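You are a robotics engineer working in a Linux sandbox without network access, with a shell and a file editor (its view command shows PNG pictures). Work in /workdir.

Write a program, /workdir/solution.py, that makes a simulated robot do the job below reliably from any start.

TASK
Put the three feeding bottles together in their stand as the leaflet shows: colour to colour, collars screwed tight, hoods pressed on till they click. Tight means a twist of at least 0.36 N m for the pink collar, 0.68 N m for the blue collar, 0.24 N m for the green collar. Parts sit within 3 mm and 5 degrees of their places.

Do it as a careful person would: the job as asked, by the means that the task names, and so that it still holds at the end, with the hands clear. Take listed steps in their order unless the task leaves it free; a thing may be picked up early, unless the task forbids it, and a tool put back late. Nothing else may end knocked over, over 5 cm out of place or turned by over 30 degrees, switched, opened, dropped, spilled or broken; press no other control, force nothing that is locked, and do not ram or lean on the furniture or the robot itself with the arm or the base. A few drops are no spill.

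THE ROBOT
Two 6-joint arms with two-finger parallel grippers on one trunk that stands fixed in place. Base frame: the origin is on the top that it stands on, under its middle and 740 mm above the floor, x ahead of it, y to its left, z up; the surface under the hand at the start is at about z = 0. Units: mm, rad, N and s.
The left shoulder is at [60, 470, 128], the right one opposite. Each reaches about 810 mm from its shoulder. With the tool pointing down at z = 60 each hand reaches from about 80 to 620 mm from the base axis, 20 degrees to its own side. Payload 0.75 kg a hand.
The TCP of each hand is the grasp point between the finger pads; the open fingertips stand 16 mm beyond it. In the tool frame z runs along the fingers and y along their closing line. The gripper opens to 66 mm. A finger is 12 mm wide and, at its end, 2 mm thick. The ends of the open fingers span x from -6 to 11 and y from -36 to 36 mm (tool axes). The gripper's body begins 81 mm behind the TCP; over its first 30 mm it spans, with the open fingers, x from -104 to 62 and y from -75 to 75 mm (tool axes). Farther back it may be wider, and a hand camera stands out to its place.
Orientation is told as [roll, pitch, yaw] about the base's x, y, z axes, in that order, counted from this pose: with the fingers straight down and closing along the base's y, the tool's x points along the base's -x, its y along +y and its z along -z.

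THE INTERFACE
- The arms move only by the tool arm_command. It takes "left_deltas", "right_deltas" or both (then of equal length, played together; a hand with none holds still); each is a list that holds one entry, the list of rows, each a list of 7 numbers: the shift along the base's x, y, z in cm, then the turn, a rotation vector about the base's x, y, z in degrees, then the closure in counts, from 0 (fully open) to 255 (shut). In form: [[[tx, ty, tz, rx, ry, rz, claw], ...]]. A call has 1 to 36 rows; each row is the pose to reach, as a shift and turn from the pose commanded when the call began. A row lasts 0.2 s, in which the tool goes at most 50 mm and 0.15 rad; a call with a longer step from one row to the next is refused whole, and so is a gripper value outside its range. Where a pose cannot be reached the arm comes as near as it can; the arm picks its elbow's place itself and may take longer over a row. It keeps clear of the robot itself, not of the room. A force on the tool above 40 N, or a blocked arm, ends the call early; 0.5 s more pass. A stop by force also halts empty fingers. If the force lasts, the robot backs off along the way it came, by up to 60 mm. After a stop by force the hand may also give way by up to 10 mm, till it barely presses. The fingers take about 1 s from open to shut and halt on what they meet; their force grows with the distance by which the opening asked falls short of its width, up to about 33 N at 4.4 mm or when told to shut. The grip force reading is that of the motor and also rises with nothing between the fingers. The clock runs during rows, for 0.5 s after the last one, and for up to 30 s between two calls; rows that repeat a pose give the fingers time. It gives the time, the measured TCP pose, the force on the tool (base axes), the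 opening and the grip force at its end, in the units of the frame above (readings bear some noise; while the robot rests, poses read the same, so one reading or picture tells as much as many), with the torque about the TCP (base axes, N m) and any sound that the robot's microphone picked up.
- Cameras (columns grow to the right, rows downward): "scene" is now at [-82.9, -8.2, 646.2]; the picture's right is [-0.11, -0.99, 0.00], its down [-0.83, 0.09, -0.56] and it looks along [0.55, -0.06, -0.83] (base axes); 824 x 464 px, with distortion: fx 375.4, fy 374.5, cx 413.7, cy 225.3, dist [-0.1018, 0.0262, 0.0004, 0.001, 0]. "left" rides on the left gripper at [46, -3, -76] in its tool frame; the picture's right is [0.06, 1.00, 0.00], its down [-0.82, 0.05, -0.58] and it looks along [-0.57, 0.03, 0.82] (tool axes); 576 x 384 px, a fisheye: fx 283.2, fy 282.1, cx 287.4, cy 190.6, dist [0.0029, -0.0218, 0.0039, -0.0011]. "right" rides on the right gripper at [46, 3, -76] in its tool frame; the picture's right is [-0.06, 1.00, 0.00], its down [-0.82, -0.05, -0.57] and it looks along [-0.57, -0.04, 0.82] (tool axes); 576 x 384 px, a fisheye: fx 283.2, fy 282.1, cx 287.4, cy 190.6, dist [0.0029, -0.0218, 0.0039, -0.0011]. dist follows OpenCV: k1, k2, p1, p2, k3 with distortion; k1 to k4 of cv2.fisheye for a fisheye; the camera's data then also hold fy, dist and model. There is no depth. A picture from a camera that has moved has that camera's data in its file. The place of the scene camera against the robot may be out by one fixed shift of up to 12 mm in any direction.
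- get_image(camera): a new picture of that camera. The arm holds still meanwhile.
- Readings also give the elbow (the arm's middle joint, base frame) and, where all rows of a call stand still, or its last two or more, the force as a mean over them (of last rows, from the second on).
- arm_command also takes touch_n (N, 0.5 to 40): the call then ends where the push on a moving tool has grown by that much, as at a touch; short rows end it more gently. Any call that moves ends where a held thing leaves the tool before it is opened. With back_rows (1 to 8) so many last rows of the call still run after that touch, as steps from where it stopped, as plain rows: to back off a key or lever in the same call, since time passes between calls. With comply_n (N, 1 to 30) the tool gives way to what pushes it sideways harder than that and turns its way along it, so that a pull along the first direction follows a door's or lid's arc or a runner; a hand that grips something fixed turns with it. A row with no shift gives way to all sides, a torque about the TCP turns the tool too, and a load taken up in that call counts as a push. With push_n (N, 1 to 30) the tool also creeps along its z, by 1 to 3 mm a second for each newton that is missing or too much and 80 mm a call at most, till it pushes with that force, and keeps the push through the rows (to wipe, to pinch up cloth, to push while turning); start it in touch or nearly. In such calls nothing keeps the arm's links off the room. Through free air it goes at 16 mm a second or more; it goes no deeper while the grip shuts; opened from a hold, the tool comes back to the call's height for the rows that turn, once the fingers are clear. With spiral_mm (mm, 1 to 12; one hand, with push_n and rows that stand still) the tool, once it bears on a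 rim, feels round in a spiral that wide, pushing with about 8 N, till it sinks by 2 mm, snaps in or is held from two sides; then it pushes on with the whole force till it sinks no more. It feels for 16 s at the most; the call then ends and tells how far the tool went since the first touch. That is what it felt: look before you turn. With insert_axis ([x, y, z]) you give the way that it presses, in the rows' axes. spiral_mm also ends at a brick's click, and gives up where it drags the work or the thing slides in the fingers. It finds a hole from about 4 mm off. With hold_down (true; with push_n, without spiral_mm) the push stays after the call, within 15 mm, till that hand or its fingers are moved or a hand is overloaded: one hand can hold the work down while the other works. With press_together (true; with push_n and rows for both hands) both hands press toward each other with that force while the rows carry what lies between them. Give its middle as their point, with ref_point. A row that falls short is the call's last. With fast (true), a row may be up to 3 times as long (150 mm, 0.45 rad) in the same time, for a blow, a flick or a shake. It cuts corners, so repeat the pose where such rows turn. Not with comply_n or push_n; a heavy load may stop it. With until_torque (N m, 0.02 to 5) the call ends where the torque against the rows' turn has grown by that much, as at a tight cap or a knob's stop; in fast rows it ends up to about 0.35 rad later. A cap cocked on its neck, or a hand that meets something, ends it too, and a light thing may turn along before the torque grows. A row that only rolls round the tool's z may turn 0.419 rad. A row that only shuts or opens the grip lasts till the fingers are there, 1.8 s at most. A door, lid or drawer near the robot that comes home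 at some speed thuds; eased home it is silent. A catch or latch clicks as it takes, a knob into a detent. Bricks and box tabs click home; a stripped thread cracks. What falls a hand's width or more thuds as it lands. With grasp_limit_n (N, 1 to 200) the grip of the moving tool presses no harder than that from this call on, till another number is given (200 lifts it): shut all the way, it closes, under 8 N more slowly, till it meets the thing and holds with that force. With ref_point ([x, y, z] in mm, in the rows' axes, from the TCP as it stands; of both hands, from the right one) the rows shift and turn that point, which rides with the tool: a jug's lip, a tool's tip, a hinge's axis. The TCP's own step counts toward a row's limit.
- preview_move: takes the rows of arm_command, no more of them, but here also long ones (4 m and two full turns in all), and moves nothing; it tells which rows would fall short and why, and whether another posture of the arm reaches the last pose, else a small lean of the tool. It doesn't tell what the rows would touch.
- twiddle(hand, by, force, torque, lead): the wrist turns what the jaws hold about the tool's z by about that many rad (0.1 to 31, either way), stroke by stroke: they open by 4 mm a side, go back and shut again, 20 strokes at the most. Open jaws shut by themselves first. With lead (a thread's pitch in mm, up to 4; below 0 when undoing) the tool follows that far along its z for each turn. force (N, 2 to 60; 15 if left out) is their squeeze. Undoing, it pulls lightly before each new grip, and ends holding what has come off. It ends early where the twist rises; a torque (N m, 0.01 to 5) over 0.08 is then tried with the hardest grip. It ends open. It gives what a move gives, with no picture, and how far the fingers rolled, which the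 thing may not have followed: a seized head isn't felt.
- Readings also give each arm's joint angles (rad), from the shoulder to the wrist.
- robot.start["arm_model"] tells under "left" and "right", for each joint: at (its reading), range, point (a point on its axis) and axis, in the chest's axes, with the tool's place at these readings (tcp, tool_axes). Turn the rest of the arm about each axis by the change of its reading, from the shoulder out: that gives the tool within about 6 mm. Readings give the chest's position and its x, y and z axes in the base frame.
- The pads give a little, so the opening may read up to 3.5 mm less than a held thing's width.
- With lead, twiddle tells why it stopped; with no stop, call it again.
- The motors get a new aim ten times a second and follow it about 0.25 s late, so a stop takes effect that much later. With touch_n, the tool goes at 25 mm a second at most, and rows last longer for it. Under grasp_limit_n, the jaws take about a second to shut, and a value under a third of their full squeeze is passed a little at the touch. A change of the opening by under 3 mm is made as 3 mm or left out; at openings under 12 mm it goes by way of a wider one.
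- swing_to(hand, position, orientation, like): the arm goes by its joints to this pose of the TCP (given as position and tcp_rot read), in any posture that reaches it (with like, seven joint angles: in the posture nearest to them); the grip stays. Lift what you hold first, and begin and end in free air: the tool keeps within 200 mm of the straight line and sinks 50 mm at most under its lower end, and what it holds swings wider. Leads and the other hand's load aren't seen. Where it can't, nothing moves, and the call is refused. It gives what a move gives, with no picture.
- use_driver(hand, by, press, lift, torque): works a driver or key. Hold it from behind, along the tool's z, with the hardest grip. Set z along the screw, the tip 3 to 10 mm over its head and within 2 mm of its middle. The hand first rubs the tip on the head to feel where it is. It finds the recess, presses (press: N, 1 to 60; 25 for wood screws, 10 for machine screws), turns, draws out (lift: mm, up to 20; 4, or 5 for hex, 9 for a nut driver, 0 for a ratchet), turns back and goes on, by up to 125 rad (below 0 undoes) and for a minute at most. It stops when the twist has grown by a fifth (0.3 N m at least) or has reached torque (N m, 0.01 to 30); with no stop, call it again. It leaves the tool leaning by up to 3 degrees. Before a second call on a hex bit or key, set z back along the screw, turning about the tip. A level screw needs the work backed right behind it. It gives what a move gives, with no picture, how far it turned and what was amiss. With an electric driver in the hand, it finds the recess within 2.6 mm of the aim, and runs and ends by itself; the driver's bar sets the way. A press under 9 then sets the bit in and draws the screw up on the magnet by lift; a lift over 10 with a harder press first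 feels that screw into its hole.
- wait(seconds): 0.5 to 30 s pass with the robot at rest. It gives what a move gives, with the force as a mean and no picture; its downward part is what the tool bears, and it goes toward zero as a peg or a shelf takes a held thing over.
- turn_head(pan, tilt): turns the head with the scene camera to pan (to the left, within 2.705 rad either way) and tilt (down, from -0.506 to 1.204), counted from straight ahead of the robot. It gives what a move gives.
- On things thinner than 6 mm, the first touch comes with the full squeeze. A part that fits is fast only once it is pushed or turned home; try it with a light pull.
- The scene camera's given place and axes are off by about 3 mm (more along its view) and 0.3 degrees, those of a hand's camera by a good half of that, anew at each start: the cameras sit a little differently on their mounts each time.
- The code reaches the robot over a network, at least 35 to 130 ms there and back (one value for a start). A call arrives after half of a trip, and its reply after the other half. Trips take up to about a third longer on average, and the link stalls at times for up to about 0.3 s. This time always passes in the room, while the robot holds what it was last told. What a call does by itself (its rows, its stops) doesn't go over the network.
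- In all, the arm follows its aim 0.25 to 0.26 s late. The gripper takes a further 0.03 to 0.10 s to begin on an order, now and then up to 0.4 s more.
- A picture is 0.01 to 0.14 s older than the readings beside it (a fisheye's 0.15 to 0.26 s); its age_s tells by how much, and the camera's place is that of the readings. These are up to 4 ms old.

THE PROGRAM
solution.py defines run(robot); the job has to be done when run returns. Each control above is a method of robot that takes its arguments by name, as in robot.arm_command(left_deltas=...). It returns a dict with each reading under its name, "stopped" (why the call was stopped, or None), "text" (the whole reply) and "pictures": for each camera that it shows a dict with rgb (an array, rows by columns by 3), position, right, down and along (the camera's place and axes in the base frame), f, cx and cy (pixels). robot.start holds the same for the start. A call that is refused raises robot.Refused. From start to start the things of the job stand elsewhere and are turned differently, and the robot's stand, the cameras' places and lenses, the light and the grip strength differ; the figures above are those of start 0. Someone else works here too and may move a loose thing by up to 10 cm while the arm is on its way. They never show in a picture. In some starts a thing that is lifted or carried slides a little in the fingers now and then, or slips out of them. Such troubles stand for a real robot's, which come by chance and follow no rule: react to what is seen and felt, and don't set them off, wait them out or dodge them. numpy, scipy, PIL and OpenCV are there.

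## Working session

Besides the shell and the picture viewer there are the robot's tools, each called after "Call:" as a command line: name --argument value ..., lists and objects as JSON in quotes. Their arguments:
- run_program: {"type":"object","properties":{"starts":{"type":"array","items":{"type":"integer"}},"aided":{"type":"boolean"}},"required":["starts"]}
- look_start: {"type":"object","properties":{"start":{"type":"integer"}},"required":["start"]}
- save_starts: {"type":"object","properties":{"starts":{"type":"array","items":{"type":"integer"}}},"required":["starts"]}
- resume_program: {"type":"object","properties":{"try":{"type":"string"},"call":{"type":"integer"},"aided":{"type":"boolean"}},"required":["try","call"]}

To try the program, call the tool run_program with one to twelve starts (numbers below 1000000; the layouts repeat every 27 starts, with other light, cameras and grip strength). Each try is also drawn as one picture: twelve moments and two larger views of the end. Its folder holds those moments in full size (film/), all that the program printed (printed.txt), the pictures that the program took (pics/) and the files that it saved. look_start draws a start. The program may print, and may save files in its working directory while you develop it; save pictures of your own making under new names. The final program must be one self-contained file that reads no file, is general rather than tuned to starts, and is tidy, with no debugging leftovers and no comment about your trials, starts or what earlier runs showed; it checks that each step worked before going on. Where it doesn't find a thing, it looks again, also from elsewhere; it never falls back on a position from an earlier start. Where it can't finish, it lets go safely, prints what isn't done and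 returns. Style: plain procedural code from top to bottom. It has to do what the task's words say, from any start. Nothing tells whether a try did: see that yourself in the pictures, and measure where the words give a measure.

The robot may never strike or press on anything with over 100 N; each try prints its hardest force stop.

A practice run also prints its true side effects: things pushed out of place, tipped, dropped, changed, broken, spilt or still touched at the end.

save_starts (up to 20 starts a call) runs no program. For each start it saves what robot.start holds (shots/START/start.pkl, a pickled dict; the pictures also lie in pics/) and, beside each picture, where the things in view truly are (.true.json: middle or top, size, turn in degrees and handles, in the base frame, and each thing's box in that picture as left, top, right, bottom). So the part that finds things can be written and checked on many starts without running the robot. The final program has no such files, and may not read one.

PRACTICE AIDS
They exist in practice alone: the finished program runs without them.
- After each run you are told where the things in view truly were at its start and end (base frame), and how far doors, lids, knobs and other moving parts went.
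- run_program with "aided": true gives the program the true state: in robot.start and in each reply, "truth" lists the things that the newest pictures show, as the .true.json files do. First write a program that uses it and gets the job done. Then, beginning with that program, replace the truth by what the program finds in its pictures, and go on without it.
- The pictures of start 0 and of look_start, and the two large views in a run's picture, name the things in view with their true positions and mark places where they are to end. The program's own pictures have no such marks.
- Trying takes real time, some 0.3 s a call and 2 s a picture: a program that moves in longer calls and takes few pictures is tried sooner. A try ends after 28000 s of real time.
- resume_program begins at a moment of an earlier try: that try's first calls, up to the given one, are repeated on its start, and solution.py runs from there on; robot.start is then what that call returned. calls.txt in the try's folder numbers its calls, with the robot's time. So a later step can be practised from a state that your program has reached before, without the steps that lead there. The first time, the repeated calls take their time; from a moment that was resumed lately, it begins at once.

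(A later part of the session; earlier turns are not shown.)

```bash
cd /workdir && cat src/p1*.py src/p2*.py
```

```text
"""Assembles three feeding bottles in their stand: bottles, teats, collars, hoods."""
from contextlib import suppress
from functools import lru_cache
from itertools import product

import cv2
import numpy as np
from scipy.optimize import linear_sum_assignment
from scipy.sparse.csgraph import dijkstra
from scipy.spatial.transform import Rotation

cv2.setNumThreads(1)

# ---------------------------------------------------------------- geometry

UP = np.array([0.0, 0.0, 1.0])
LEVEL = np.eye(3)
FINGERS_DOWN = np.diag([-1.0, 1.0, -1.0])
HANDS = ("left", "right")
OTHER = {"left": "right", "right": "left"}


def unit(v):
    return v / (np.linalg.norm(v, axis=-1, keepdims=True) + 1e-12)


def about(axis, angle):
    """Rotation matrices about a coordinate axis, for any array of angles."""
    m = np.zeros(np.shape(angle) + (3, 3))
    i, j = (axis + 1) % 3, (axis + 2) % 3
    m[..., axis, axis] = 1
    m[..., i, i] = m[..., j, j] = np.cos(angle)
    m[..., j, i] = np.sin(angle)
    m[..., i, j] = -np.sin(angle)
    return m


def turn(vector):
    return cv2.Rodrigues(np.asarray(vector, float))[0]


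def turn_vector(matrix):
    return Rotation.from_matrix(matrix).as_rotvec()


def frame_of(axis):
    """The smallest rotation that takes the vertical to this axis."""
    if axis[2] < -0.9999:
        return np.diag([1.0, -1.0, -1.0])
    k = np.array([[0, 0, axis[0]], [0, 0, axis[1]], [-axis[0], -axis[1], 0]])
    return np.eye(3) + k + k @ k / (1 + axis[2])


def lean_of(axis):
    return np.degrees(np.arccos(np.clip(axis[2], -1, 1)))


def tool_axes(heading, tilt):
    """Tool axes with the fingers leaning by tilt from straight down toward a heading (degrees)."""
    return about(2, np.radians(heading)) @ about(1, -np.radians(tilt)) @ FINGERS_DOWN


def combinations(*values):
    return [v.ravel() for v in np.meshgrid(*values, indexing="ij")]


# ---------------------------------------------------------------- the arms

UPPER_ARM, ELBOW_OFFSET, FOREARM, WRIST_TO_TCP = 305.85, 0.19596, 300.0, 199.8
JOINT_LOW = np.array([-2.6, -1.5, 0.5, -2.6, 0.22, -2.75])
JOINT_HIGH = np.array([2.6, 1.195, 2.8, 2.6, 2.08, 2.75])


def arm_model(hand, error=np.zeros(18)):
    """An arm with errors of its joints (0:6), its foot (6:12) and its camera mount (12:18)."""
    side = 1.0 if hand == "left" else -1.0
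    return {"sense": -side, "offset": error[:6], "foot": turn(error[9:12]),
            "shoulder": np.array([60.0, 470.0 * side, 128.0]) + error[6:9],
            "camera_shift": error[12:15], "camera_turn": turn(error[15:18])}


AS_READ = {hand: arm_model(hand) for hand in HANDS}
ARM = dict(AS_READ)


def forward(arm, joints):
    """TCP, tool axes, elbow and wrist for any array of joint readings."""
    q = np.moveaxis(joints + arm["offset"], -1, 0)
    waist = arm["foot"] @ about(2, arm["sense"] * q[0])
    elbow = arm["shoulder"] + (waist @ about(1, q[1] + ELBOW_OFFSET))[..., 2] * UPPER_ARM
    fore = waist @ about(1, q[1] + q[2])
    wrist = elbow + fore[..., 2] * FOREARM
    axes = fore @ about(2, arm["sense"] * q[3]) @ about(1, q[4]) @ about(2, arm["sense"] * q[5])
    return wrist + axes[..., 2] * WRIST_TO_TCP, axes, elbow, wrist


def inverse(arm, tcp, axes):
    """Joint readings for any array of poses; out of reach, the arm is stretched toward them."""
    w = (tcp - axes[..., 2] * WRIST_TO_TCP - arm["shoulder"]) @ arm["foot"]
    d = np.clip(np.linalg.norm(w, axis=-1), 50, UPPER_ARM + FOREARM - 0.01)
    waist = np.arctan2(w[..., 1], w[..., 0])
    slope = np.arctan2(np.hypot(w[..., 0], w[..., 1]), w[..., 2])
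    upper = slope - np.arccos((UPPER_ARM ** 2 + d * d - FOREARM ** 2) / (2 * UPPER_ARM * d))
    fore = slope + np.arccos((FOREARM ** 2 + d * d - UPPER_ARM ** 2) / (2 * FOREARM * d))
    m = np.swapaxes(arm["foot"] @ about(2, waist) @ about(1, fore), -1, -2) @ axes
    q = [arm["sense"] * waist, upper - ELBOW_OFFSET, fore - upper + ELBOW_OFFSET,
         arm["sense"] * np.arctan2(m[..., 1, 2], m[..., 0, 2]),
         np.arccos(np.clip(m[..., 2, 2], -1, 1)),
         arm["sense"] * np.arctan2(m[..., 2, 1], -m[..., 2, 0])]
    return np.stack(q, -1) - arm["offset"]


def joint_room(joints):
    """How far the nearest joint is from the end of the range that is used (rad)."""
    return np.minimum(joints - JOINT_LOW, JOINT_HIGH - joints).min(-1)


def jacobian(arm, joints):
    tcp, axes, elbow, wrist = forward(arm, joints)
    pivots = np.array([arm["shoulder"]] * 2 + [elbow] + [wrist] * 3)
    steps = forward(arm, joints + 1e-5 * np.eye(6))[1] @ axes.T
    spins = np.stack([steps[:, 2, 1], steps[:, 0, 2], steps[:, 1, 0]], 1) / 1e-5
    return np.vstack([np.cross(spins, tcp - pivots).T, spins.T])


# ---------------------------------------------------------------- room to move

# Balls (x, y, z, radius) that cover the hand in tool axes; a finger's y counts from its pad.
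FINGER_BALLS = np.array([
    [3.5, 0.5, 12, 4.5], [3, 2, 3, 6.5], [3, 4, -8, 8.5], [-3, 7, -21, 8.5], [10, 7, -21, 8.5],
    [-6, 11, -36, 11], [14, 11, -36, 11], [-7, 14, -53, 13], [16, 14, -53, 13], [3, 14, -68, 17]])
BODY_BALLS = np.array([
    [0, -56, -95, 23], [0, -28, -95, 23], [0, 0, -95, 23], [0, 28, -95, 23], [0, 56, -95, 23],
    [47, 0, -85, 17], [-82, 0, -105, 32], [-42, 0, -118, 24], [0, 0, -130, 36],
    [0, 0, -167, 40], [0, 0, -200, 36]])
FOREARM_BALLS = np.array([[0.87, 32], [0.73, 34], [0.59, 32], [0.45, 30], [0.31, 34], [0.17, 44], [0, 52]])
UPPER_ARM_BALLS = np.array([[295, 38], [260, 27], [230, 26], [200, 26], [170, 26], [135, 28], [40, 60]])
ON_FINGERS, ON_LINKS = 2 * len(FINGER_BALLS), len(FOREARM_BALLS) + len(UPPER_ARM_BALLS)


def arm_balls(hand, joints, opening, load=np.zeros((0, 4))):
    """Centres and radii of the balls that cover the fingers, the hand, the links and a load."""
    arm = ARM[hand]
    finger = FINGER_BALLS + [0, opening / 2, 0, 0]
    local = np.vstack([finger, finger * [1, -1, 1, 1], load, BODY_BALLS])
    tcp, axes, elbow, wrist = forward(arm, joints)
    elbow, wrist = elbow[..., None, :], wrist[..., None, :]
    q = np.moveaxis(joints + arm["offset"], -1, 0)
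    bar = (arm["foot"] @ about(2, arm["sense"] * q[0]) @ about(1, q[1]))[..., None, :, 2]
    centres = [tcp[..., None, :] + local[:, :3] @ np.swapaxes(axes, -1, -2),
               elbow + FOREARM_BALLS[:, :1] * (wrist - elbow),
               arm["shoulder"] + UPPER_ARM_BALLS[:, :1] * bar]
    radii = [local[:, 3], FOREARM_BALLS[:, 1], UPPER_ARM_BALLS[:, 1]]
    return np.concatenate(centres, -2), np.concatenate(radii)


def cylinder_distances(points, cylinders):
    """Distance from each point to the nearest of some cylinders: rows of centre, axis, radius, half length."""
    flat = points.reshape(-1, 3).astype(np.float32).T
    square, least = np.sum(flat ** 2, 0), np.full(flat.shape[1], 1e6, np.float32)
    for row in cylinders.astype(np.float32):
        centre, axis = row[:3], row[3:6]
        along = axis @ flat - axis @ centre
        out = np.sqrt(np.maximum(square - (2 * centre) @ flat + centre @ centre - along ** 2, 0)) - row[6]
        least = np.minimum(least, np.maximum(out, 0) ** 2 + np.maximum(np.abs(along) - row[7], 0) ** 2)
    return np.sqrt(least).reshape(points.shape[:-1])


def box_distances(points, box):
    centre, axes, half = box
    d = np.abs((points - centre) @ axes) - half
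    return np.linalg.norm(np.maximum(d, 0), axis=-1) + np.minimum(d.max(-1), 0)


def ball_gaps(centres, radii, others, other_radii):
    """The least gap between each set of balls and one other set."""
    square = np.sum(centres ** 2, -1)[..., None] - 2 * centres @ others.T + np.sum(others ** 2, 1)
    return (np.sqrt(np.maximum(square, 0)) - radii[:, None] - other_radii).min((-1, -2))


# ---------------------------------------------------------------- moving the arms

STIFFNESS = np.array([43, 265, 227, 10.5, 37, 10.4]) * 1000     # N mm per rad
OUT_OF_REACH = "out of reach"
READING = {}    # the newest readings
COMMAND = {}    # per hand: the joints last commanded
CLAW = {}       # per hand: the closure last commanded
SLIDING = {}    # per hand: the way each joint last moved
TRIM = {}       # per hand: the fine correction in force
ADRIFT = set()  # the hands whose command is known only roughly, since a stop
SOUNDS = []     # what the microphone has picked up


class Setback(Exception):
    """A step didn't work; the job goes on from what is seen then."""


def unless_stopped(reason):
    if reason:
        raise Setback(reason)


def read_pose(hand):
    axes = Rotation.from_euler("xyz", READING[hand + "_tcp_rot"]).as_matrix() @ FINGERS_DOWN
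    return np.array(READING[hand + "_position"], float), axes


def joints_at(hand, tcp, axes):
    """The joint readings, sharpened by a pose read with them."""
    q = np.delete(np.array(READING[hand + "_joint angles"], float), 2)
    p, r = forward(AS_READ[hand], q)[:2]
    weight = np.array([0.01, 0.01, 0.01, 1, 1, 1])
    j = jacobian(AS_READ[hand], q) * weight[:, None]
    miss = np.concatenate([tcp - p, turn_vector(axes @ r.T)]) * weight
    return q + np.linalg.solve(j.T @ j + np.eye(6), j.T @ miss)


def joints_now(hand):
    return joints_at(hand, *read_pose(hand))


def pose_now(hand):
    return forward(ARM[hand], joints_now(hand))[:2]


def opening_now(hand):
    return READING[hand + "_width"]


def claw_for(opening):
    return float(np.clip((66 - opening) / 0.26, 0, 255))


def joint_lag(hand, joints):
    """By how much the soft joints sag, and half the band within which friction holds them."""
    tcp, _, _, wrist = forward(AS_READ[hand], joints)
    reach = np.linalg.norm(((tcp + wrist) / 2 - AS_READ[hand]["shoulder"])[..., :2], axis=-1)
    load = ((reach - 100) / 520)[..., None]
    sag = np.array([0, -0.002, -0.0097, 0, -0.0016, 0]) + load * [0, -0.022, 0, 0, 0, 0]
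    return sag, np.array([0.0054, 0, 0.008, 0.0036, 0.0024, 0.0063]) + load * [0, 0.0145, 0, 0, 0, 0]


def with_lead(hand, path, force=None):
    """Joint commands under which the arm follows a path, and presses with a force if given."""
    sag, band = joint_lag(hand, path)
    commands, last = path + sag + TRIM[hand], joints_now(hand)
    for i, q in enumerate(path):
        moves = np.abs(q - last) > 0.0015
        SLIDING[hand] = np.where(moves, np.sign(q - last), SLIDING[hand])
        last = np.where(moves, q, last)
        commands[i] += SLIDING[hand] * band[i]
        if force is not None:
            commands[i] += np.broadcast_to(force, (len(path), 3))[i] @ jacobian(ARM[hand], q)[:3] / STIFFNESS
    return commands


def step_sizes(hand, path, shift, swing):
    """The steps of a joint path, in units of the given shift (mm) or swing (rad) of the tool."""
    tcp, axes = forward(AS_READ[hand], path)[:2]
    cosine = (np.sum(axes[1:] * axes[:-1], (1, 2)) - 1) / 2
    return np.max([np.linalg.norm(np.diff(tcp, axis=0), axis=1) / shift,
                   np.arccos(np.clip(cosine, -1, 1)) / swing,
                   np.abs(np.diff(path, axis=0)).max(1) / (1.6 * swing)], 0)


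def resample(rows, places):
    return np.stack([np.interp(places, np.arange(len(rows)), c) for c in rows.T], 1)


def paced(hand, corners, shift=42, swing=0.13):
    """Rows along a joint path, at most this shift and swing apart and gentle at both ends."""
    fine = resample(np.array(corners), np.linspace(0, len(corners) - 1, 12 * len(corners) - 11))
    gone = np.concatenate([[0], np.cumsum(step_sizes(hand, fine, shift, swing) + 1e-9)])
    n = int(gone[-1] + 2.3)
    pace = np.minimum(1, np.minimum(0.5 * np.arange(1, n + 1), 0.36 * np.arange(n, 0, -1)))
    return resample(fine, np.interp(np.cumsum(pace) / pace.sum() * gone[-1], gone, np.arange(len(fine))))


def lose_command(hand):
    """Notes that an arm has been told to stay where it is, which it does by a command that makes up for its sag."""
    joints = joints_now(hand)
    COMMAND[hand] = joints + joint_lag(hand, joints)[0]
    ADRIFT.add(hand)


def drive(robot, commands, rest=1, claws=None, **options):
    """Plays joint commands on one hand or both; gives the reason if they ended early."""
    n = max(len(c) for c in commands.values()) + rest
    paths = {h: resample(np.vstack([COMMAND[h], c]), np.arange(n + 1)) for h, c in commands.items()}
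    places = np.arange(n + 1.0)
    for _ in range(3):
        sizes = np.max([step_sizes(h, resample(p, places), 47, 0.142) for h, p in paths.items()], 0)
        places = np.hstack([0] + [np.linspace(a, b, int(size) + 2)[1:] for a, b, size in zip(places, places[1:], sizes)])
    for chunk in np.array_split(places[1:], (len(places) + 34) // 36):
        rows = {}
        for hand, path in paths.items():
            tcp, axes = forward(AS_READ[hand], np.vstack([COMMAND[hand], resample(path, chunk)]))[:2]
            claw = [CLAW[hand] if claws is None else claws[min(int(np.ceil(c)), len(claws)) - 1] for c in chunk]
            rows[hand + "_deltas"] = [np.column_stack([
                (tcp[1:] - tcp[0]) / 10, np.degrees(turn_vector(axes[1:] @ axes[0].T)), claw]).tolist()]
        reply = robot.arm_command(**rows, **options)
        READING.update(reply)
        SOUNDS.append(str(reply.get("heard") or ""))
        for hand, path in paths.items():
            COMMAND[hand], CLAW[hand] = resample(path, chunk[-1:])[0], rows[hand + "_deltas"][0][-1][6]
        if reply["stopped"] or OUT_OF_REACH in reply["text"]:
            for hand in HANDS if reply["stopped"] else paths:
                lose_command(hand)
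            return reply["stopped"] or OUT_OF_REACH
    return None


def command_anew(robot, hand, joints):
    """Sends an arm to nearby joints by an absolute command, on which later shifts can build."""
    command = with_lead(hand, joints[None])[0]
    tcp, axes = forward(AS_READ[hand], command)[:2]
    angles = Rotation.from_matrix(axes @ FINGERS_DOWN).as_euler("xyz")
    with suppress(robot.Refused):
        READING.update(robot.swing_to(hand=hand, position=tcp.tolist(), orientation=angles.tolist(),
                                      like=list(READING[hand + "_joint angles"])))
        COMMAND[hand] = command
        ADRIFT.discard(hand)


def line_to(hand, tcp, axes, step=8):
    """The joints along a straight line from the hand's pose to the given one."""
    p, r = pose_now(hand)
    swing = turn_vector(axes @ r.T)
    n = int(max(np.linalg.norm(tcp - p) / step, np.linalg.norm(swing) / 0.05)) + 1
    t = np.arange(n + 1)[:, None] / n
    return inverse(ARM[hand], p + t * (tcp - p), Rotation.from_rotvec(t * swing).as_matrix() @ r)


def glide(robot, hand, tcp, axes, step=16, rest=1):
    """Moves the hand straight to a pose."""
    return drive(robot, {hand: with_lead(hand, paced(hand, line_to(hand, tcp, axes), step))}, rest)


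def nudge(robot, hand, change, rows=1):
    """Turns some joints a little from the command in force, and leaves the others as they are."""
    change = change * (np.abs(change) > 0.001)
    way = np.where(change != 0, np.sign(change), SLIDING[hand])
    start = COMMAND[hand] + 0.85 * (way - SLIDING[hand]) * joint_lag(hand, joints_now(hand))[1]
    SLIDING[hand] = way
    return drive(robot, {hand: np.linspace(start, start + change, rows + 1)[1:]})


def point_now(hand, point):
    tcp, axes = pose_now(hand)
    return tcp + axes @ point


def point_slopes(hand, joints, point):
    """How a point that rides with the tool shifts, and the tool turns, with each joint."""
    j = jacobian(ARM[hand], joints)
    return np.vstack([j[:3] + np.cross(j[3:].T, forward(ARM[hand], joints)[1] @ point).T, j[3:]])


def settle(robot, hand, point, target, within, tries, height_within=2.5):
    """Brings a point that rides with the tool to a target, mainly by the light wrist joints; gives the miss."""
    for attempt in range(tries + 1):
        miss = target - point_now(hand, point)
        if attempt == tries or (np.linalg.norm(miss[:2]) < within and abs(miss[2]) < height_within):
            return miss
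        freedom = np.array([0.5 if np.linalg.norm(miss[:2]) > 3 else 0, 0, 0.6, 1, 1, 0])
        j = point_slopes(hand, joints_now(hand), point)[:3] * freedom
        change = freedom * (j.T @ np.linalg.solve(j @ j.T + 400 * np.eye(3), np.clip(miss, -8, 8)))
        TRIM[hand] = TRIM[hand] + change
        nudge(robot, hand, change)


def ease(robot, hand, point, target, axes):
    """A short, slow move of a point that rides with the tool, without the shoulder, whose friction is the worst."""
    start = joints = joints_now(hand)
    weights = np.array([1, 1, 1, 50, 50, 50])
    for _ in range(5):
        tcp, turned = forward(ARM[hand], joints)[:2]
        miss = weights * np.concatenate([target - tcp - turned @ point, turn_vector(axes @ turned.T)])
        j = weights[:, None] * point_slopes(hand, joints, point) * [1, 0, 1, 1, 1, 1]
        joints = joints + np.linalg.solve(j.T @ j + 100 * np.eye(6), j.T @ miss)
    unless_stopped(nudge(robot, hand, joints - start, int(step_sizes(hand, np.array([start, joints]), 4, 0.08)[0]) + 1))


def set_grip(robot, hand, claw, limit=200):
    CLAW[hand] = claw
    return drive(robot, {hand: COMMAND[hand][None]}, grasp_limit_n=limit)


def wake(robot):
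    """Gives both arms a known command, a little above where they are."""
    for hand in HANDS:
        CLAW[hand], SLIDING[hand], TRIM[hand] = 0, np.zeros(6), np.zeros(6)
        lose_command(hand)
        command_anew(robot, hand, inverse(AS_READ[hand], read_pose(hand)[0] + 5 * UP, FINGERS_DOWN))
```

```bash
cd /workdir && sed -n 1,340p src/p6*.py
```

```text
# ---------------------------------------------------------------- keeping track

SURVEY = [(290, 470, 235, 0, -5), (400, 430, 225, 45, 0), (480, 340, 215, -5, 10), (400, 330, 200, 20, 28),
          (320, 290, 235, -35, -5), (520, 290, 215, -110, 8), (470, 215, 235, -140, -6), (420, 190, 215, -55, 0),
          (370, 220, 200, -80, 30)]     # x, y, z, heading and tilt for the left hand; mirrored for the right
PARKED = (310, 440, 235, -65, 3)
WIDTH = {"ring": 4.5, "bottle": 52, "teat": 23, "collar": 54.3, "hood": 53}     # as read when gripped
SQUEEZE = {"ring": 200, "bottle": 200, "teat": 12, "collar": 200, "hood": 22}
CATCH = {"bottle": 22, "teat": 6, "collar": 10.5, "hood": 6}        # how far over its seat a part can hang up
SEATED = {"bottle": 9, "teat": 3.2, "collar": 6.5, "hood": 3.6}     # how high its rim may seem when it is in
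HOOK_LEAN = np.radians(15)      # how far a hood leans as its rim is hooked on the collar
HOOK_PULL = 7.5                 # how far it is then told to go beyond the middle
HELD_SPREAD = [2.2, 0.7, 2.2, 0.7, 2.5, 0.7]    # a held part can slide along the pads and swing between them


def mirrored(hand, pose):
    x, y, z, heading, tilt = pose
    side = 1 if hand == "left" else -1
    return np.array([x, side * y, z], float), tool_axes(side * heading, tilt)


def survey(robot):
    """Looks at the table from many sides, to find all things and the errors of arms and cameras."""
    READING.update(robot.start)
    for hand in HANDS:
        (tcp, axes), (place, view_axes) = read_pose(hand), told_pose(robot.start["pictures"][hand])
        MOUNT[hand] = (place - tcp) @ axes, axes.T @ view_axes
    wake(robot)
    READING.update(robot.turn_head(pan=0.0, tilt=0.9))
    views = []
    for step, poses in enumerate(zip((0, 4, 8, 7, 6, 5, 3, 2, 1), range(9))):
        goals = {hand: inverse(ARM[hand], *mirrored(hand, SURVEY[i])) for hand, i in zip(HANDS, poses)}
        drive(robot, {hand: with_lead(hand, paced(hand, [joints_now(hand), goals[hand]])) for hand in HANDS}, rest=2)
        views += [take_view(robot, camera) for camera in ("scene",) * (step < 2) + HANDS]
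    calibrate(views)


def forget(*things):
    THINGS[:] = without(THINGS, things)


def as_held(thing, tcp, axes):
    return thing, (thing["foot"] - tcp) @ axes, thing["axis"] @ axes


def hold(hand, things):
    """Notes how things sit in a hand."""
    HELD[hand] = [as_held(thing, *pose_now(hand)) for thing in things]


def track_held(hand):
    tcp, axes = pose_now(hand)
    for thing, foot, axis in HELD[hand]:
        thing.update(foot=tcp + axes @ foot, axis=axes @ axis)
        if thing["kind"] == "teat":
            thing["squash"] = LEVEL - np.clip(1 - opening_now(hand) / 29, 0, 0.3) * np.outer(axes[:, 1], axes[:, 1])


def best_fit(things, views, spread, axes, guesses):
    """Fits a body from the first guess (a shift and a turn) on, till one fits well; gives the support."""
    start, best = [dict(t) for t in things], (-1, None)
    pivot = np.mean([t["foot"] + t["axis"] * GRIP_HEIGHT[t["kind"]] for t in things], 0)
    for shift, swing in guesses:
        for thing, was in zip(things, start):
            thing.update(was)
        move_things(things, np.array(shift, float), turn(np.radians(swing)), pivot)
        trial = [dict(view) for view in views]
        adjust([(things, spread, axes)], trial, (5, 3, 2))
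        score = support(things, trial)[0]
        if score > best[0] + 0.08:
            best = score, [dict(t) for t in things]
        if score > 0.62:
            break
    for thing, fitted in zip(things, best[1] if best[0] > 0.3 else start):
        thing.update(fitted)
    return best[0]


STAY = [((0, 0, 0), (0, 0, 0))]


def follow_stand(views, scene):
    """Fits the stand, with what is in it, to new pictures, and seeks it if it has been moved."""
    group = without([t for t in THINGS if t["kind"] == "ring" or t["ring"]], carried())
    if len(group) < 3 or support(group, views)[1] < 0.5:
        return
    spread = [2, 2, 0.2, 0.05, 0.05, 1]
    if best_fit(group, views, spread, LEVEL, STAY) > 0.45:
        return
    guesses, pivot = [], np.mean([t["foot"] for t in group], 0)
    for yaw in range(-40, 41, 5):
        moved = [dict(t) for t in group]
        move_things(moved, np.zeros(3), about(2, np.radians(yaw)), pivot)
        before, THINGS[:] = list(THINGS), without(THINGS, group) + moved
        merit = slide_to_colours(scene, moved, 120)
        THINGS[:] = before
        guesses.append((merit, (np.mean([t["foot"] for t in moved], 0) - pivot, (0, 0, yaw))))
    guesses = STAY + [guess for _, guess in sorted(guesses, key=lambda g: -g[0])[:3]]
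    if best_fit(group, views, [6, 6, 0.2, 0.05, 0.05, 4], LEVEL, guesses) < 0.3:
        if len(group) == 3:
            forget(*group)
        raise Setback("the stand isn't where it was")


def fit_on_seat(part, views):
    """Fits a part that may sit in its seat, hang above it or be perched on it askew; gives the support."""
    catch, leans = CATCH[part["kind"]] * UP, (12, 35, 60) if part["kind"] == "teat" else (12,)
    askew = [(0.6 * catch, (lean * np.cos(a), lean * np.sin(a), 0)) for lean in leans for a in np.arange(6) * np.pi / 3]
    return best_fit([part], views, [2, 2, 2, 3, 3, 0.1], LEVEL, STAY + [(catch, (0, 0, 0))] + askew)


def seek(views):
    """Looks for missing things, standing or fallen, on the table and on top of the stacks."""
    for ring in rings():
        for kind in PARTS[len(stack_of(ring["colour"])):][:1]:
            part = dict(seat_of(kind, ring), ring=None, unsure=True)
            if (kind, part["colour"]) in missing() and not any(is_over(t, ring) for t in loose_parts()):
                if fit_on_seat(part, views) > 0.55 and support([part], views)[1] > 0.2:
                    THINGS.append(part)
    search(views, fallen=True)


def find_again(part, views):
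    """Seeks a loose part afresh; gives it as it is found, and takes the finding out of THINGS again."""
    others = without(THINGS, [part])
    forget(part)
    seek(views)
    found = [t for t in without(THINGS, others) if name_of(t) == name_of(part)]
    nearest = sorted(found, key=lambda t: np.linalg.norm(middle_of(t) - middle_of(part)))[:1]
    forget(*nearest)
    THINGS.append(part)
    return nearest[0] if nearest else None


def look(robot, hand):
    """Takes pictures with a hand, the head and the other hand, and follows up whatever has been moved."""
    track_held(hand)
    views = [take_view(robot, camera) for camera in (hand, "scene", OTHER[hand])]
    views[1]["play"] = views[2]["play"] = 2.5
    follow_stand(views, views[1])
    for part in loose_parts():
        score, seen = support([part], views[1:2])
        if seen > 0.25 and score > 0.55:
            part["shown"] = True
        elif seen > 0.3 and score < 0.22 and part.get("shown") and support([part], views)[0] < 0.4:
            found = find_again(part, views)
            if found and np.linalg.norm(middle_of(found) - middle_of(part)) > 8:
                part.update(found)
    return views


def refit(part, views):
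    """Measures a loose part from close by."""
    spread = np.clip(rest_body(part)[1], [0, 0, 1.5, 0, 0, 0], [4, 4, 1.5, 3, 3, 3])
    score = best_fit([part], views, spread, LEVEL, STAY)
    if min(score, support([part], views[:1])[0]) < 0.42 or part.get("unsure"):
        found = find_again(part, views)
        if found:
            part.update(found, unsure=np.linalg.norm(middle_of(found) - views[0]["place"]) > 230)
        elif not (part.get("unsure") and score > 0.6):
            forget(part)
            raise Setback(f"the {name_of(part)} isn't where it was")


def check_hold(hand, view):
    """Measures how the carried part sits in the fingers, where it may have slid; whether the picture shows it."""
    (part, _, axis), axes = HELD[hand][0], pose_now(hand)[1]
    if opening_now(hand) < 0.4 * WIDTH[part["kind"]]:
        raise Setback(f"the {name_of(part)} has slipped out")
    if part["kind"] == "bottle" and np.degrees(np.arctan2(-axis[0], -axis[2])) < BAND_IN_VIEW - 8:
        return False
    guesses = STAY + [(-drop * UP, swing * axes[:, 1]) for drop, swing in
                      ((6, 0), (0, 12), (0, -12), (12, 0), (6, 14), (6, -14), (0, 26), (0, -26), (20, 0))]
    score = best_fit([part], [view], HELD_SPREAD, axes, guesses)
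    hold(hand, [part])
    return score > 0.3


def check_stack(colour, views):
    """Makes sure that what was last put over a ring is still there."""
    for top in stack_of(colour)[-1:]:
        score, seen = support([top], views)
        if seen > 0.6 and score < 0.2 and fit_on_seat(dict(top), views) < 0.4:
            forget(top)
            raise Setback(f"the {name_of(top)} has gone from its seat")


def seat_seen(part, colour, views, spread, axes):
    """Fits a part together with what it goes onto; gives its seat as these pictures show it."""
    base = without(stack_of(colour), [part]) or [ring_of(colour)]
    kept = [dict(thing) for thing in base]
    adjust([([part], spread, axes), (base, [3, 3, 2, 0.7, 0.7, 0.01], LEVEL)], [dict(v) for v in views], (4, 3, 2))
    seat = dict(seat_of(part["kind"], ring_of(colour)), foot=base[0]["foot"] + base[0]["axis"] * SEAT[part["kind"]])
    for thing, was in zip(base, kept):
        thing.update(was)
    return seat


def sits_in(part, seat, slack):
    """Whether a part is in its seat, going by the highest point of its rim."""
    off = part["foot"] - seat["foot"]
    rim = off[2] + RADIUS[part["kind"]] * np.radians(lean_of(part["axis"]))
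    return off[2] > -7 and rim < SEATED[part["kind"]] + slack and np.linalg.norm(off[:2]) < 5 + slack


def check_seated(part, colour, views):
    """Finds from pictures whether a part that is not held sits in its seat, and notes it if so."""
    seated = sits_in(part, seat_seen(part, colour, views, [2, 2, 2, 3, 3, 0.1], LEVEL), 0.8)
    part.update(seat_of(part["kind"], ring_of(colour)) if seated else {"ring": None})
    return seated


def confirm_seated(part, views):
    """Makes sure that a part which has been let go is still in its seat."""
    if part.get("clicked"):
        return
    if fit_on_seat(part, views) < 0.3:
        forget(part)
        raise Setback(f"the {name_of(part)} isn't on its seat")
    if not check_seated(part, part["ring"], views):
        raise Setback(f"the {name_of(part)} doesn't sit right")


# ---------------------------------------------------------------- moving about

def travel(robot, hand, tcp, axes, first_try=True):
    """Moves a hand to a pose by a free way, for which the other hand may have to give way."""
    goal, other = inverse(ARM[hand], tcp, axes), OTHER[hand]
    apart = ball_gaps(*arm_balls(hand, goal, 66), *arm_balls(other, joints_now(other), 60))
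    corners = route(hand, goal) if apart > 3 else None
    if corners is None and first_try and not CLAW[other]:
        travel(robot, other, *mirrored(other, PARKED), False)
        return travel(robot, hand, tcp, axes, False)
    if corners is None:
        raise Setback(f"no free way for the {hand} arm")
    TRIM[hand], CLAW[hand] = np.zeros(6), CLAW[hand] if HELD[hand] else 0
    if hand in ADRIFT:
        command_anew(robot, hand, joints_now(hand))
    unless_stopped(drive(robot, {hand: with_lead(hand, paced(hand, corners))}, rest=2))
    place, turned = pose_now(hand)
    if hand in ADRIFT or np.linalg.norm(place - tcp) > 8 or np.linalg.norm(turn_vector(turned @ axes.T)) > 0.045:
        command_anew(robot, hand, goal)
    if np.linalg.norm(pose_now(hand)[0] - tcp) > 25:
        raise Setback(f"the {hand} arm is held up")


def park(robot, hand):
    tcp, axes = mirrored(hand, PARKED)
    if np.linalg.norm(pose_now(hand)[0] - tcp) > 20:
        travel(robot, hand, tcp, axes)


def stand_by(robot, hand, goal, poses):
    """Keeps a hand clear of some poses of the other; it watches what is put on top of a bottle."""
    joints = watching_joints(hand, goal, poses) if goal["ring"] and goal["kind"] != "bottle" else None
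    if joints is None:
        park(robot, hand)
    elif np.abs(joints - joints_now(hand)).max() > 0.03:
        travel(robot, hand, *forward(ARM[hand], joints)[:2])


def come_near(robot, hand, tcp, axes):
    """Brings a hand to where its approach to a pose begins, and looks from there."""
    travel(robot, hand, tcp - APPROACH * axes[:, 2], axes)
    return look(robot, hand)


def reach_in(robot, hand, tcp, axes, opening):
    CLAW[hand] = claw_for(opening)
    unless_stopped(glide(robot, hand, tcp, axes, rest=0))
    if np.linalg.norm(settle(robot, hand, GRIP_POINT, tcp + axes @ GRIP_POINT, 1.6, 2)) > 7:
        raise Setback(f"something is in the {hand} hand's way")


def close_on(robot, hand, kind, squeeze):
    set_grip(robot, hand, 255, squeeze)
    if abs(opening_now(hand) - WIDTH[kind]) > (4 if kind == "teat" else 3):
        set_grip(robot, hand, 255, squeeze)
    if abs(opening_now(hand) - WIDTH[kind]) > (7 if kind == "teat" else 3.5):
        raise Setback(f"the {hand} hand didn't get hold of the {kind}")


def let_go(robot, hand, opening=66):
    """Opens a hand and draws it back along its fingers."""
    track_held(hand)
    for thing, _, _ in HELD[hand]:
        thing.pop("squash", None)
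    HELD[hand] = []
    set_grip(robot, hand, claw_for(opening))
    tcp, axes = pose_now(hand)
    glide(robot, hand, tcp - APPROACH * axes[:, 2] + 2 * UP, axes)


def lift(robot, hand, height):
    tcp, axes = pose_now(hand)
    unless_stopped(glide(robot, hand, tcp + height * UP, axes))
    track_held(hand)


# ---------------------------------------------------------------- handling things

def pick_up(robot, hand, part, axes):
    """Takes a loose part, from where the approach begins, and lifts it."""
    reach_in(robot, hand, grip_tcp(part, axes), axes, OPENING[part["kind"]])
    part["from"] = {key: part[key] for key in ("kind", "colour", "foot", "axis", "ring")}
    close_on(robot, hand, part["kind"], SQUEEZE[part["kind"]])
    tcp, axes = pose_now(hand)
    part["foot"] = part["foot"] + axes[:, 1] * ((tcp - grip_tcp(part, axes)) @ axes[:, 1])
    hold(hand, [part])
    lift(robot, hand, LIFT[part["kind"]])
    check_hold(hand, take_view(robot, hand))


def sight(robot, hand, goal):
    """Measures the carried part against its goal; gives the goal as it now is."""
    views = look(robot, hand)
    part, seen = HELD[hand][0][0], check_hold(hand, views[0])
    if not goal["ring"]:
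        return goal
    if not seen:
        raise Setback(f"can't see how the {name_of(part)} sits in the hand")
    if part["foot"][2] > goal["foot"][2] + 30:
        check_stack(goal["ring"], views)
    seat = seat_seen(part, goal["ring"], views, HELD_SPREAD, pose_now(hand)[1])
    hold(hand, [part])
    return seat


def is_lined_up(part, goal):
    return np.linalg.norm((part["foot"] - goal["foot"])[:2]) < 10 and part["axis"] @ goal["axis"] > 0.99


def hover_over(robot, hand, goal):
    """Carries the part to above its goal, also if the stand is moved meanwhile; gives the goal as it then is."""
    for _ in range(4):
        pose = placing_pose(hand, goal, *HELD[hand][0])
        if pose is None:
            break
```

```bash
cd /workdir && sed -n 340,670p src/p6*.py
```

```text
            break
        stand_by(robot, OTHER[hand], goal, [pose])
        travel(robot, hand, pose[0] + LIFT[goal["kind"]] * UP, pose[1])
        goal = sight(robot, hand, goal)
        if is_lined_up(HELD[hand][0][0], goal):
            return goal
    raise Setback(f"can't bring the {goal['kind']} to its place")


def line_up(robot, hand, goal, height):
    """Brings the carried part, straight, to a height over its goal; gives the tool axes for that."""
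    _, foot, axis = HELD[hand][0]
    axes = pose_now(hand)[1]
    axes = turn(np.cross(axes @ axis, goal["axis"])) @ axes
    unless_stopped(glide(robot, hand, goal["foot"] + height * UP - axes @ foot, axes, step=12, rest=0))
    return axes


def lower(robot, hand, goal, height):
    """Lowers the carried part straight down to a height over its goal; gives the height that it comes to."""
    track_held(hand)
    part, (tcp, axes) = HELD[hand][0][0], pose_now(hand)
    drop = part["foot"][2] - goal["foot"][2] - height
    change = inverse(ARM[hand], tcp - drop * UP, axes) - inverse(ARM[hand], tcp, axes)
    unless_stopped(nudge(robot, hand, change, int(abs(drop) / 4) + 1))
    track_held(hand)
    return part["foot"][2] - goal["foot"][2]


def wiggle(robot, hand, seat, axes, radius):
    """Circles with a part that hangs on a rim, pressing lightly; gives the height that it comes to."""
    part, foot, _ = HELD[hand][0]
    angles = np.arange(1, 12) * np.pi / 4
    circle = np.column_stack([np.cos(angles), np.sin(angles), 0 * angles]) * np.r_[0.6, [1] * 8, 0.6, 0][:, None]
    centre = np.append(seat["foot"][:2], max(part["foot"][2] - 3, seat["foot"][2]))
    path = inverse(ARM[hand], centre + radius * circle - axes @ foot, axes)
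    unless_stopped(drive(robot, {hand: with_lead(hand, path, -2.5 * UP)}))
    track_held(hand)
    return part["foot"][2] - seat["foot"][2]


def insert(robot, hand, seat):
    """One try at sliding the carried part straight down into its seat."""
    catch = CATCH[seat["kind"]]
    axes = line_up(robot, hand, seat, catch + 5)
    if settle(robot, hand, HELD[hand][0][1], seat["foot"] + (catch + 5) * UP, 0.8, 3)[2] < -6:
        raise Setback(f"something lies on the {seat['kind']}'s seat")
    if catch > 8:
        height = lower(robot, hand, seat, catch - 8)
        for radius in (2, 3.5):
            if height > catch - 3.2:
                height = wiggle(robot, hand, seat, axes, radius)
        if height > catch - 3.2 or height < 1.5:
            return
    lower(robot, hand, seat, -2)


def hook_on(robot, hand, seat, attempt):
    """One try at putting the carried hood, which fits too closely to go on straight, over its collar.

    The hood's rim is lowered aslant beside the collar and drawn against it, which centres it; then it is righted.
    """
    (_, foot, axis), axes = HELD[hand][0], pose_now(hand)[1]
    straight = turn(np.cross(axes @ axis, UP)) @ axes
    ahead = unit((seat["foot"] - ARM[hand]["shoulder"]) * [1, 1, 0])
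    hooked = seat["foot"] + (0.45 * CATCH["hood"] + 25 * np.sin(HOOK_LEAN)) * UP
    rolls = HOOK_LEAN * (ahead + np.linspace(-1.5, 1.5, 13)[:, None] * UP)
    swings = np.array([[turn(way * roll) for roll in rolls] for way in (1, -1)])
    joints = inverse(ARM[hand], hooked - swings @ straight @ foot, swings @ straight)
    effort = np.abs(joints - inverse(ARM[hand], seat["foot"] - straight @ foot, straight)) @ [1, 6, 0.3, 0, 0, 0]
    swings = swings[[0, 1], effort.argmin(1)]
    merit = rate_grips(hand, hooked - swings @ straight @ foot, swings @ straight, WIDTH["hood"], 0,
                       without(THINGS, carried()), stack_of(seat["ring"]), -2)
    if not merit.any():
        return insert(robot, hand, seat)
    swing = swings[merit.argmin() if merit.all() and attempt % 2 else merit.argmax()]
    side, aslant = unit(swing[:, 2] * [1, 1, 0]), swing @ straight
    beside = hooked + 4.5 * side
    unless_stopped(glide(robot, hand, beside + 8 * UP - aslant @ foot, aslant, step=12, rest=0))
    if settle(robot, hand, foot, beside + 8 * UP, 1.2, 2)[2] < -6:
        raise Setback("something lies on the hood's seat")
    settle(robot, hand, foot, beside, 2, 3, 1.2)
    ease(robot, hand, foot, point_now(hand, foot) - (4.5 + HOOK_PULL) * side, pose_now(hand)[1])
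    ease(robot, hand, foot, seat["foot"] - (HOOK_PULL - 1) * side + UP, straight)
    ease(robot, hand, foot, seat["foot"] - 2 * UP, straight)


def put_in(robot, hand, seat):
    """Puts the carried part into its seat, and lets go once the pictures show that it is in."""
    part, colour = HELD[hand][0][0], seat["ring"]
    seat = hover_over(robot, hand, seat)
    SOUNDS.clear()
    for attempt in range(7):
        if part["kind"] == "hood":
            hook_on(robot, hand, seat, attempt)
        else:
            insert(robot, hand, seat)
        seat = sight(robot, hand, seat)
        part["clicked"] = part["kind"] == "hood" and heard_click()
        if part["clicked"] or sits_in(part, seat, (0.12 if part["kind"] == "teat" else 0.35) * attempt):
            break
        if attempt % 3 == 2 or not is_lined_up(part, seat):
            lift(robot, hand, LIFT[part["kind"]] - 10)
            seat = hover_over(robot, hand, seat)
    else:
        raise Setback(f"the {name_of(part)} doesn't go into its seat")
    let_go(robot, hand, OPENING[part["kind"]])
    part.update(seat_of(part["kind"], ring_of(colour)), shown=False, awkward=False)
    confirm_seated(part, look(robot, hand))


def put_down(robot, hand, place):
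    """Sets the carried part down on the table."""
    part = HELD[hand][0][0]
    hover_over(robot, hand, place)
    if not is_vacant(place):
        raise Setback("something lies where the part was to go")
    line_up(robot, hand, place, 3)
    lower(robot, hand, place, -2)
    let_go(robot, hand, OPENING[part["kind"]])
    part.update(settled(place), shown=False, awkward=False)
    refit(part, look(robot, hand))


def transfer(robot, part, goal):
    """Brings a loose part to a place on the table or into its seat."""
    _, hand, axes = best_link(part, goal, THINGS)
    tcp, axis = grip_tcp(part, axes), part["axis"]
    placing = placing_pose(hand, goal, *as_held(part, tcp, axes))
    stand_by(robot, OTHER[hand], goal, [(tcp, axes)] + ([placing] if placing else []))
    MISFIRES.append((hand, tcp, axes))
    views = come_near(robot, hand, tcp, axes)
    MISFIRES.pop()
    refit(part, views)
    if goal["ring"] and is_over(part, goal) and check_seated(part, goal["ring"], views):
        return
    axes = turn(np.cross(axis, part["axis"])) @ axes
    moved = np.linalg.norm(grip_tcp(part, axes) - tcp) > 8 or axis @ part["axis"] < 0.95
    if moved or not rate_at(hand, part, grip_tcp(part, axes)[None], axes[None], THINGS, -1).any():
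        raise Setback(f"the {name_of(part)} needs another grip")
    MISFIRES.append((hand, grip_tcp(part, axes), axes))
    pick_up(robot, hand, part, axes)
    (put_in if goal["ring"] else put_down)(robot, hand, goal)
    MISFIRES.pop()


def set_stand_down(robot, hand, tcp, axes):
    stand = rings()
    unless_stopped(glide(robot, hand, tcp - 2 * UP, axes, step=12))
    let_go(robot, hand, OPENING["ring"])
    for ring in stand:
        ring.update(foot=np.append(ring["foot"][:2], PLATE_TOP), axis=UP, carried=True)
    views = look(robot, hand)
    adjust([rest_body(ring) for ring in stand], views, (3, 2))


def carry_stand(robot, goal):
    """Takes the empty stand by the wall of its middle ring and sets it down elsewhere."""
    merit, hand, start, end = stand_link(goal)
    if not merit:
        raise Setback("no grip on the stand")
    stand = rings()
    before = stand[1]["foot"]
    park(robot, OTHER[hand])
    come_near(robot, hand, *start)
    shift = stand[1]["foot"] - before
    if np.linalg.norm(shift) > 6:
        raise Setback("the stand has been moved")
    reach_in(robot, hand, start[0] + shift, start[1], OPENING["ring"])
    close_on(robot, hand, "ring", SQUEEZE["ring"])
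    hold(hand, stand)
    stand[0]["from"] = start
    unless_stopped(glide(robot, hand, start[0] + LIFT["ring"] * UP, start[1], rest=0))
    travel(robot, hand, end[0] + LIFT["ring"] * UP, end[1])
    look(robot, hand)
    if any(off_stand(hull_points(part), goal).min() < 52 for part in loose_parts()):
        raise Setback("something lies where the stand was to go")
    set_stand_down(robot, hand, *end)


# ---------------------------------------------------------------- screwing and pressing

TIGHT = {"pink": 0.36, "blue": 0.68, "green": 0.24}     # N m
FINGER_END = np.array([6.0, 0.0, 16.0])     # in tool axes
SCREW_PUSH = 20     # N; without it the thread jams before the collar is down


def heading_now(hand, near):
    across = pose_now(hand)[1][:, 1]
    return near + (np.degrees(np.arctan2(-across[0], across[1])) - near + 180) % 360 - 180


def twist_on(hand, ring):
    """The torque about a bottle's axis with which a hand is pushed anticlockwise."""
    lever = (pose_now(hand)[0] - ring["foot"]) / 1000
    return READING[hand + "_ft_torque"][2] + np.cross(lever, READING[hand + "_force"])[2]


def around_collar(plan, collar, headings, pushes):
    """Commands that take the turning hand through some headings about a collar, pressing down on it."""
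    axes = tool_axes(np.array(headings, float), plan["tilt"])
    joints = inverse(ARM[plan["turner"]], grip_tcp(collar, axes), axes)
    return {plan["turner"]: with_lead(plan["turner"], joints, -np.outer(pushes + np.zeros(len(joints)), UP))}


def screw_stroke(robot, plan, collar):
    """Turns the gripped collar clockwise through one stroke, or till it is tight; gives the heading reached."""
    hand, need = plan["turner"], TIGHT[collar["colour"]]
    heading, last = plan["first"], plan["first"] - plan["stroke"]
    unless_stopped(drive(robot, around_collar(plan, collar, [heading] * 2, np.array([0.5, 1]) * SCREW_PUSH), rest=0))
    while heading > last - 8 * bool(collar["wary"]) + 0.1:
        if collar["wary"]:
            heading -= 2.5
            if drive(robot, around_collar(plan, collar, [heading], SCREW_PUSH)):
                return heading_now(hand, heading)
        else:
            pace = 7.5 if collar["turned"] + plan["stroke"] < 0.85 * THREAD_TURN else 4.5
            headings = np.linspace(heading, last, int((heading - last) / pace) + 2)[1:]
            reason = drive(robot, around_collar(plan, collar, headings, SCREW_PUSH), rest=0, until_torque=0.2)
            heading = heading_now(hand, last) if reason else last
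            if reason == OUT_OF_REACH:
                break
            if reason:
                collar["wary"] = 6
                continue
        own = twist_on(hand, collar)
        twist = (own - twist_on(OTHER[hand], collar)) / 2
        if twist >= need + 0.15 and own >= need + 0.18:
            collar["tight"] = True
            break
        collar["wary"] = 4 if twist > 0.25 else max(collar["wary"] - 1, 0)
    return heading


def screw_collar(robot, ring, plan):
    """Holds a bottle with one hand and screws its collar tight with the other."""
    turner, holder = plan["turner"], OTHER[plan["turner"]]
    collar, before = stack_of(ring["colour"])[2], ring["foot"]
    hold_offset = plan["hold_height"] * UP - plan["hold_axes"] @ GRIP_POINT
    axes = tool_axes(plan["first"], plan["tilt"])
    park(robot, turner)
    come_near(robot, holder, ring["foot"] + hold_offset, plan["hold_axes"])
    if np.linalg.norm(ring["foot"] - before) > 6:
        raise Setback("the stand has been moved")
    reach_in(robot, holder, ring["foot"] + hold_offset, plan["hold_axes"], 66)
    close_on(robot, holder, "bottle", 200)
    come_near(robot, turner, grip_tcp(collar, axes), axes)
    reach_in(robot, turner, grip_tcp(collar, axes), axes, 66)
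    collar.setdefault("turned", 0)
    collar["wary"] = 0
    for _ in range(int(2 * THREAD_TURN / plan["stroke"]) + 2):
        close_on(robot, turner, "collar", 200)
        heading = screw_stroke(robot, plan, collar)
        collar["turned"] += plan["first"] - heading_now(turner, heading)
        sunk = THREAD_DEPTH * np.clip(collar["turned"] / THREAD_TURN, 0, 1)
        collar["foot"] = np.append(collar["foot"][:2], ring["foot"][2] + SEAT["collar"] - sunk)
        heading -= 2 * bool(collar["wary"])
        back = np.linspace(heading, plan["first"], int(abs(plan["first"] - heading) / 7.5) + 2)[1:]
        headings = [heading] * 5 + ([] if collar.get("tight") else list(back))
        pushes, claws = np.zeros(len(headings)), np.zeros(len(headings))
        pushes[0], claws[:2] = SCREW_PUSH / 2, 255
        unless_stopped(drive(robot, around_collar(plan, collar, headings, pushes), rest=0, claws=claws))
        if collar.get("tight"):
            break
        if turner in ADRIFT:
            command_anew(robot, turner, inverse(ARM[turner], grip_tcp(collar, axes), axes))
    else:
        raise Setback(f"the {name_of(collar)} doesn't get tight")
    let_go(robot, turner)
    let_go(robot, holder)
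    park(robot, turner)
    look(robot, holder)


def heard_click():
    return any(word in sound for sound in SOUNDS for word in ("snap", "click"))


def pressing_pose(top, colour):
    """Hand, TCP and tool axes for pressing on a point with shut fingers: steep, and in the arm's own plane."""
    tilts, offs = combinations(np.arange(0, 66, 5), [0, -10, 10, -20, 20])
    choices = []
    for hand in HANDS:
        axes = tool_axes(bearing(hand, top) + offs, tilts)
        tcp = top - axes @ FINGER_END
        merit = rate_grips(hand, tcp, axes, 0, 35, THINGS, stack_of(colour)) * np.exp(-(tilts + 2 * np.abs(offs)) / 80)
        merit *= 1.3 if np.linalg.norm(pose_now(hand)[0] - top) < 130 else 1
        choices.append((merit.max(), hand, tcp[merit.argmax()], axes[merit.argmax()]))
    merit, *pose = max(choices, key=lambda c: c[0])
    if not merit:
        raise Setback(f"no room to press the {colour} hood")
    return pose


def press_hood(robot, hood):
    """Presses with shut fingers on a hood that has been laid on, harder and harder, till it clicks."""
    before = hood["foot"]
    hand, tcp, axes = pressing_pose(before + HEIGHT["hood"] * UP, hood["ring"])
    stand_by(robot, OTHER[hand], hood, [(tcp, axes)])
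    travel(robot, hand, tcp + 35 * UP, axes)
    set_grip(robot, hand, 255)
    views = look(robot, hand)
    if np.linalg.norm(hood["foot"] - before) > 6:
        raise Setback("the stand has been moved")
    confirm_seated(hood, views)
    top = hood["foot"] + HEIGHT["hood"] * UP
    unless_stopped(glide(robot, hand, top + 7 * UP - axes @ FINGER_END, axes, rest=0))
    settle(robot, hand, FINGER_END, top + 7 * UP, 1.8, 2)
    hood["presses"] = hood.get("presses", 0) + 1
    SOUNDS.clear()
    aim = top
    for push in (4, 12, 18, 23, 28, 33, 36 + 6 * hood["presses"]):
        joints = inverse(ARM[hand], aim - axes @ FINGER_END, axes)[None]
        stopped = drive(robot, {hand: with_lead(hand, joints, -push * UP)})
        drift = (point_now(hand, FINGER_END) - top) * [1, 1, 0]
        if stopped or heard_click() or np.linalg.norm(drift) > 11:
            break
        aim = aim - 0.8 * drift * (np.linalg.norm(drift) > 2.5)
    if not stopped:
        drive(robot, {hand: with_lead(hand, joints.repeat(2, 0), np.outer([-push / 2, -3], UP))}, rest=0)
    glide(robot, hand, top + 35 * UP - axes @ FINGER_END, axes)
    CLAW[hand], hood["clicked"] = 0, heard_click()
    confirm_seated(hood, look(robot, hand))
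    if not hood["clicked"]:
        raise Setback(f"the {name_of(hood)} hasn't clicked")
```

```bash
cd /workdir && cut -c1-170 /tmp/f7/out.txt | grep -n -i -E "setback|not done|slip|moved|trouble" | head -40
```

```text
101:FAKE: slip
104:Setback: the held thing left the tool
232:FAKE: moved blue hood
294:Not done: the collar of the pink bottle isn't in place
295:Not done: the hood of the pink bottle isn't in place
296:Not done: the teat of the blue bottle isn't in place
297:Not done: the collar of the blue bottle isn't in place
298:Not done: the hood of the blue bottle isn't in place
```

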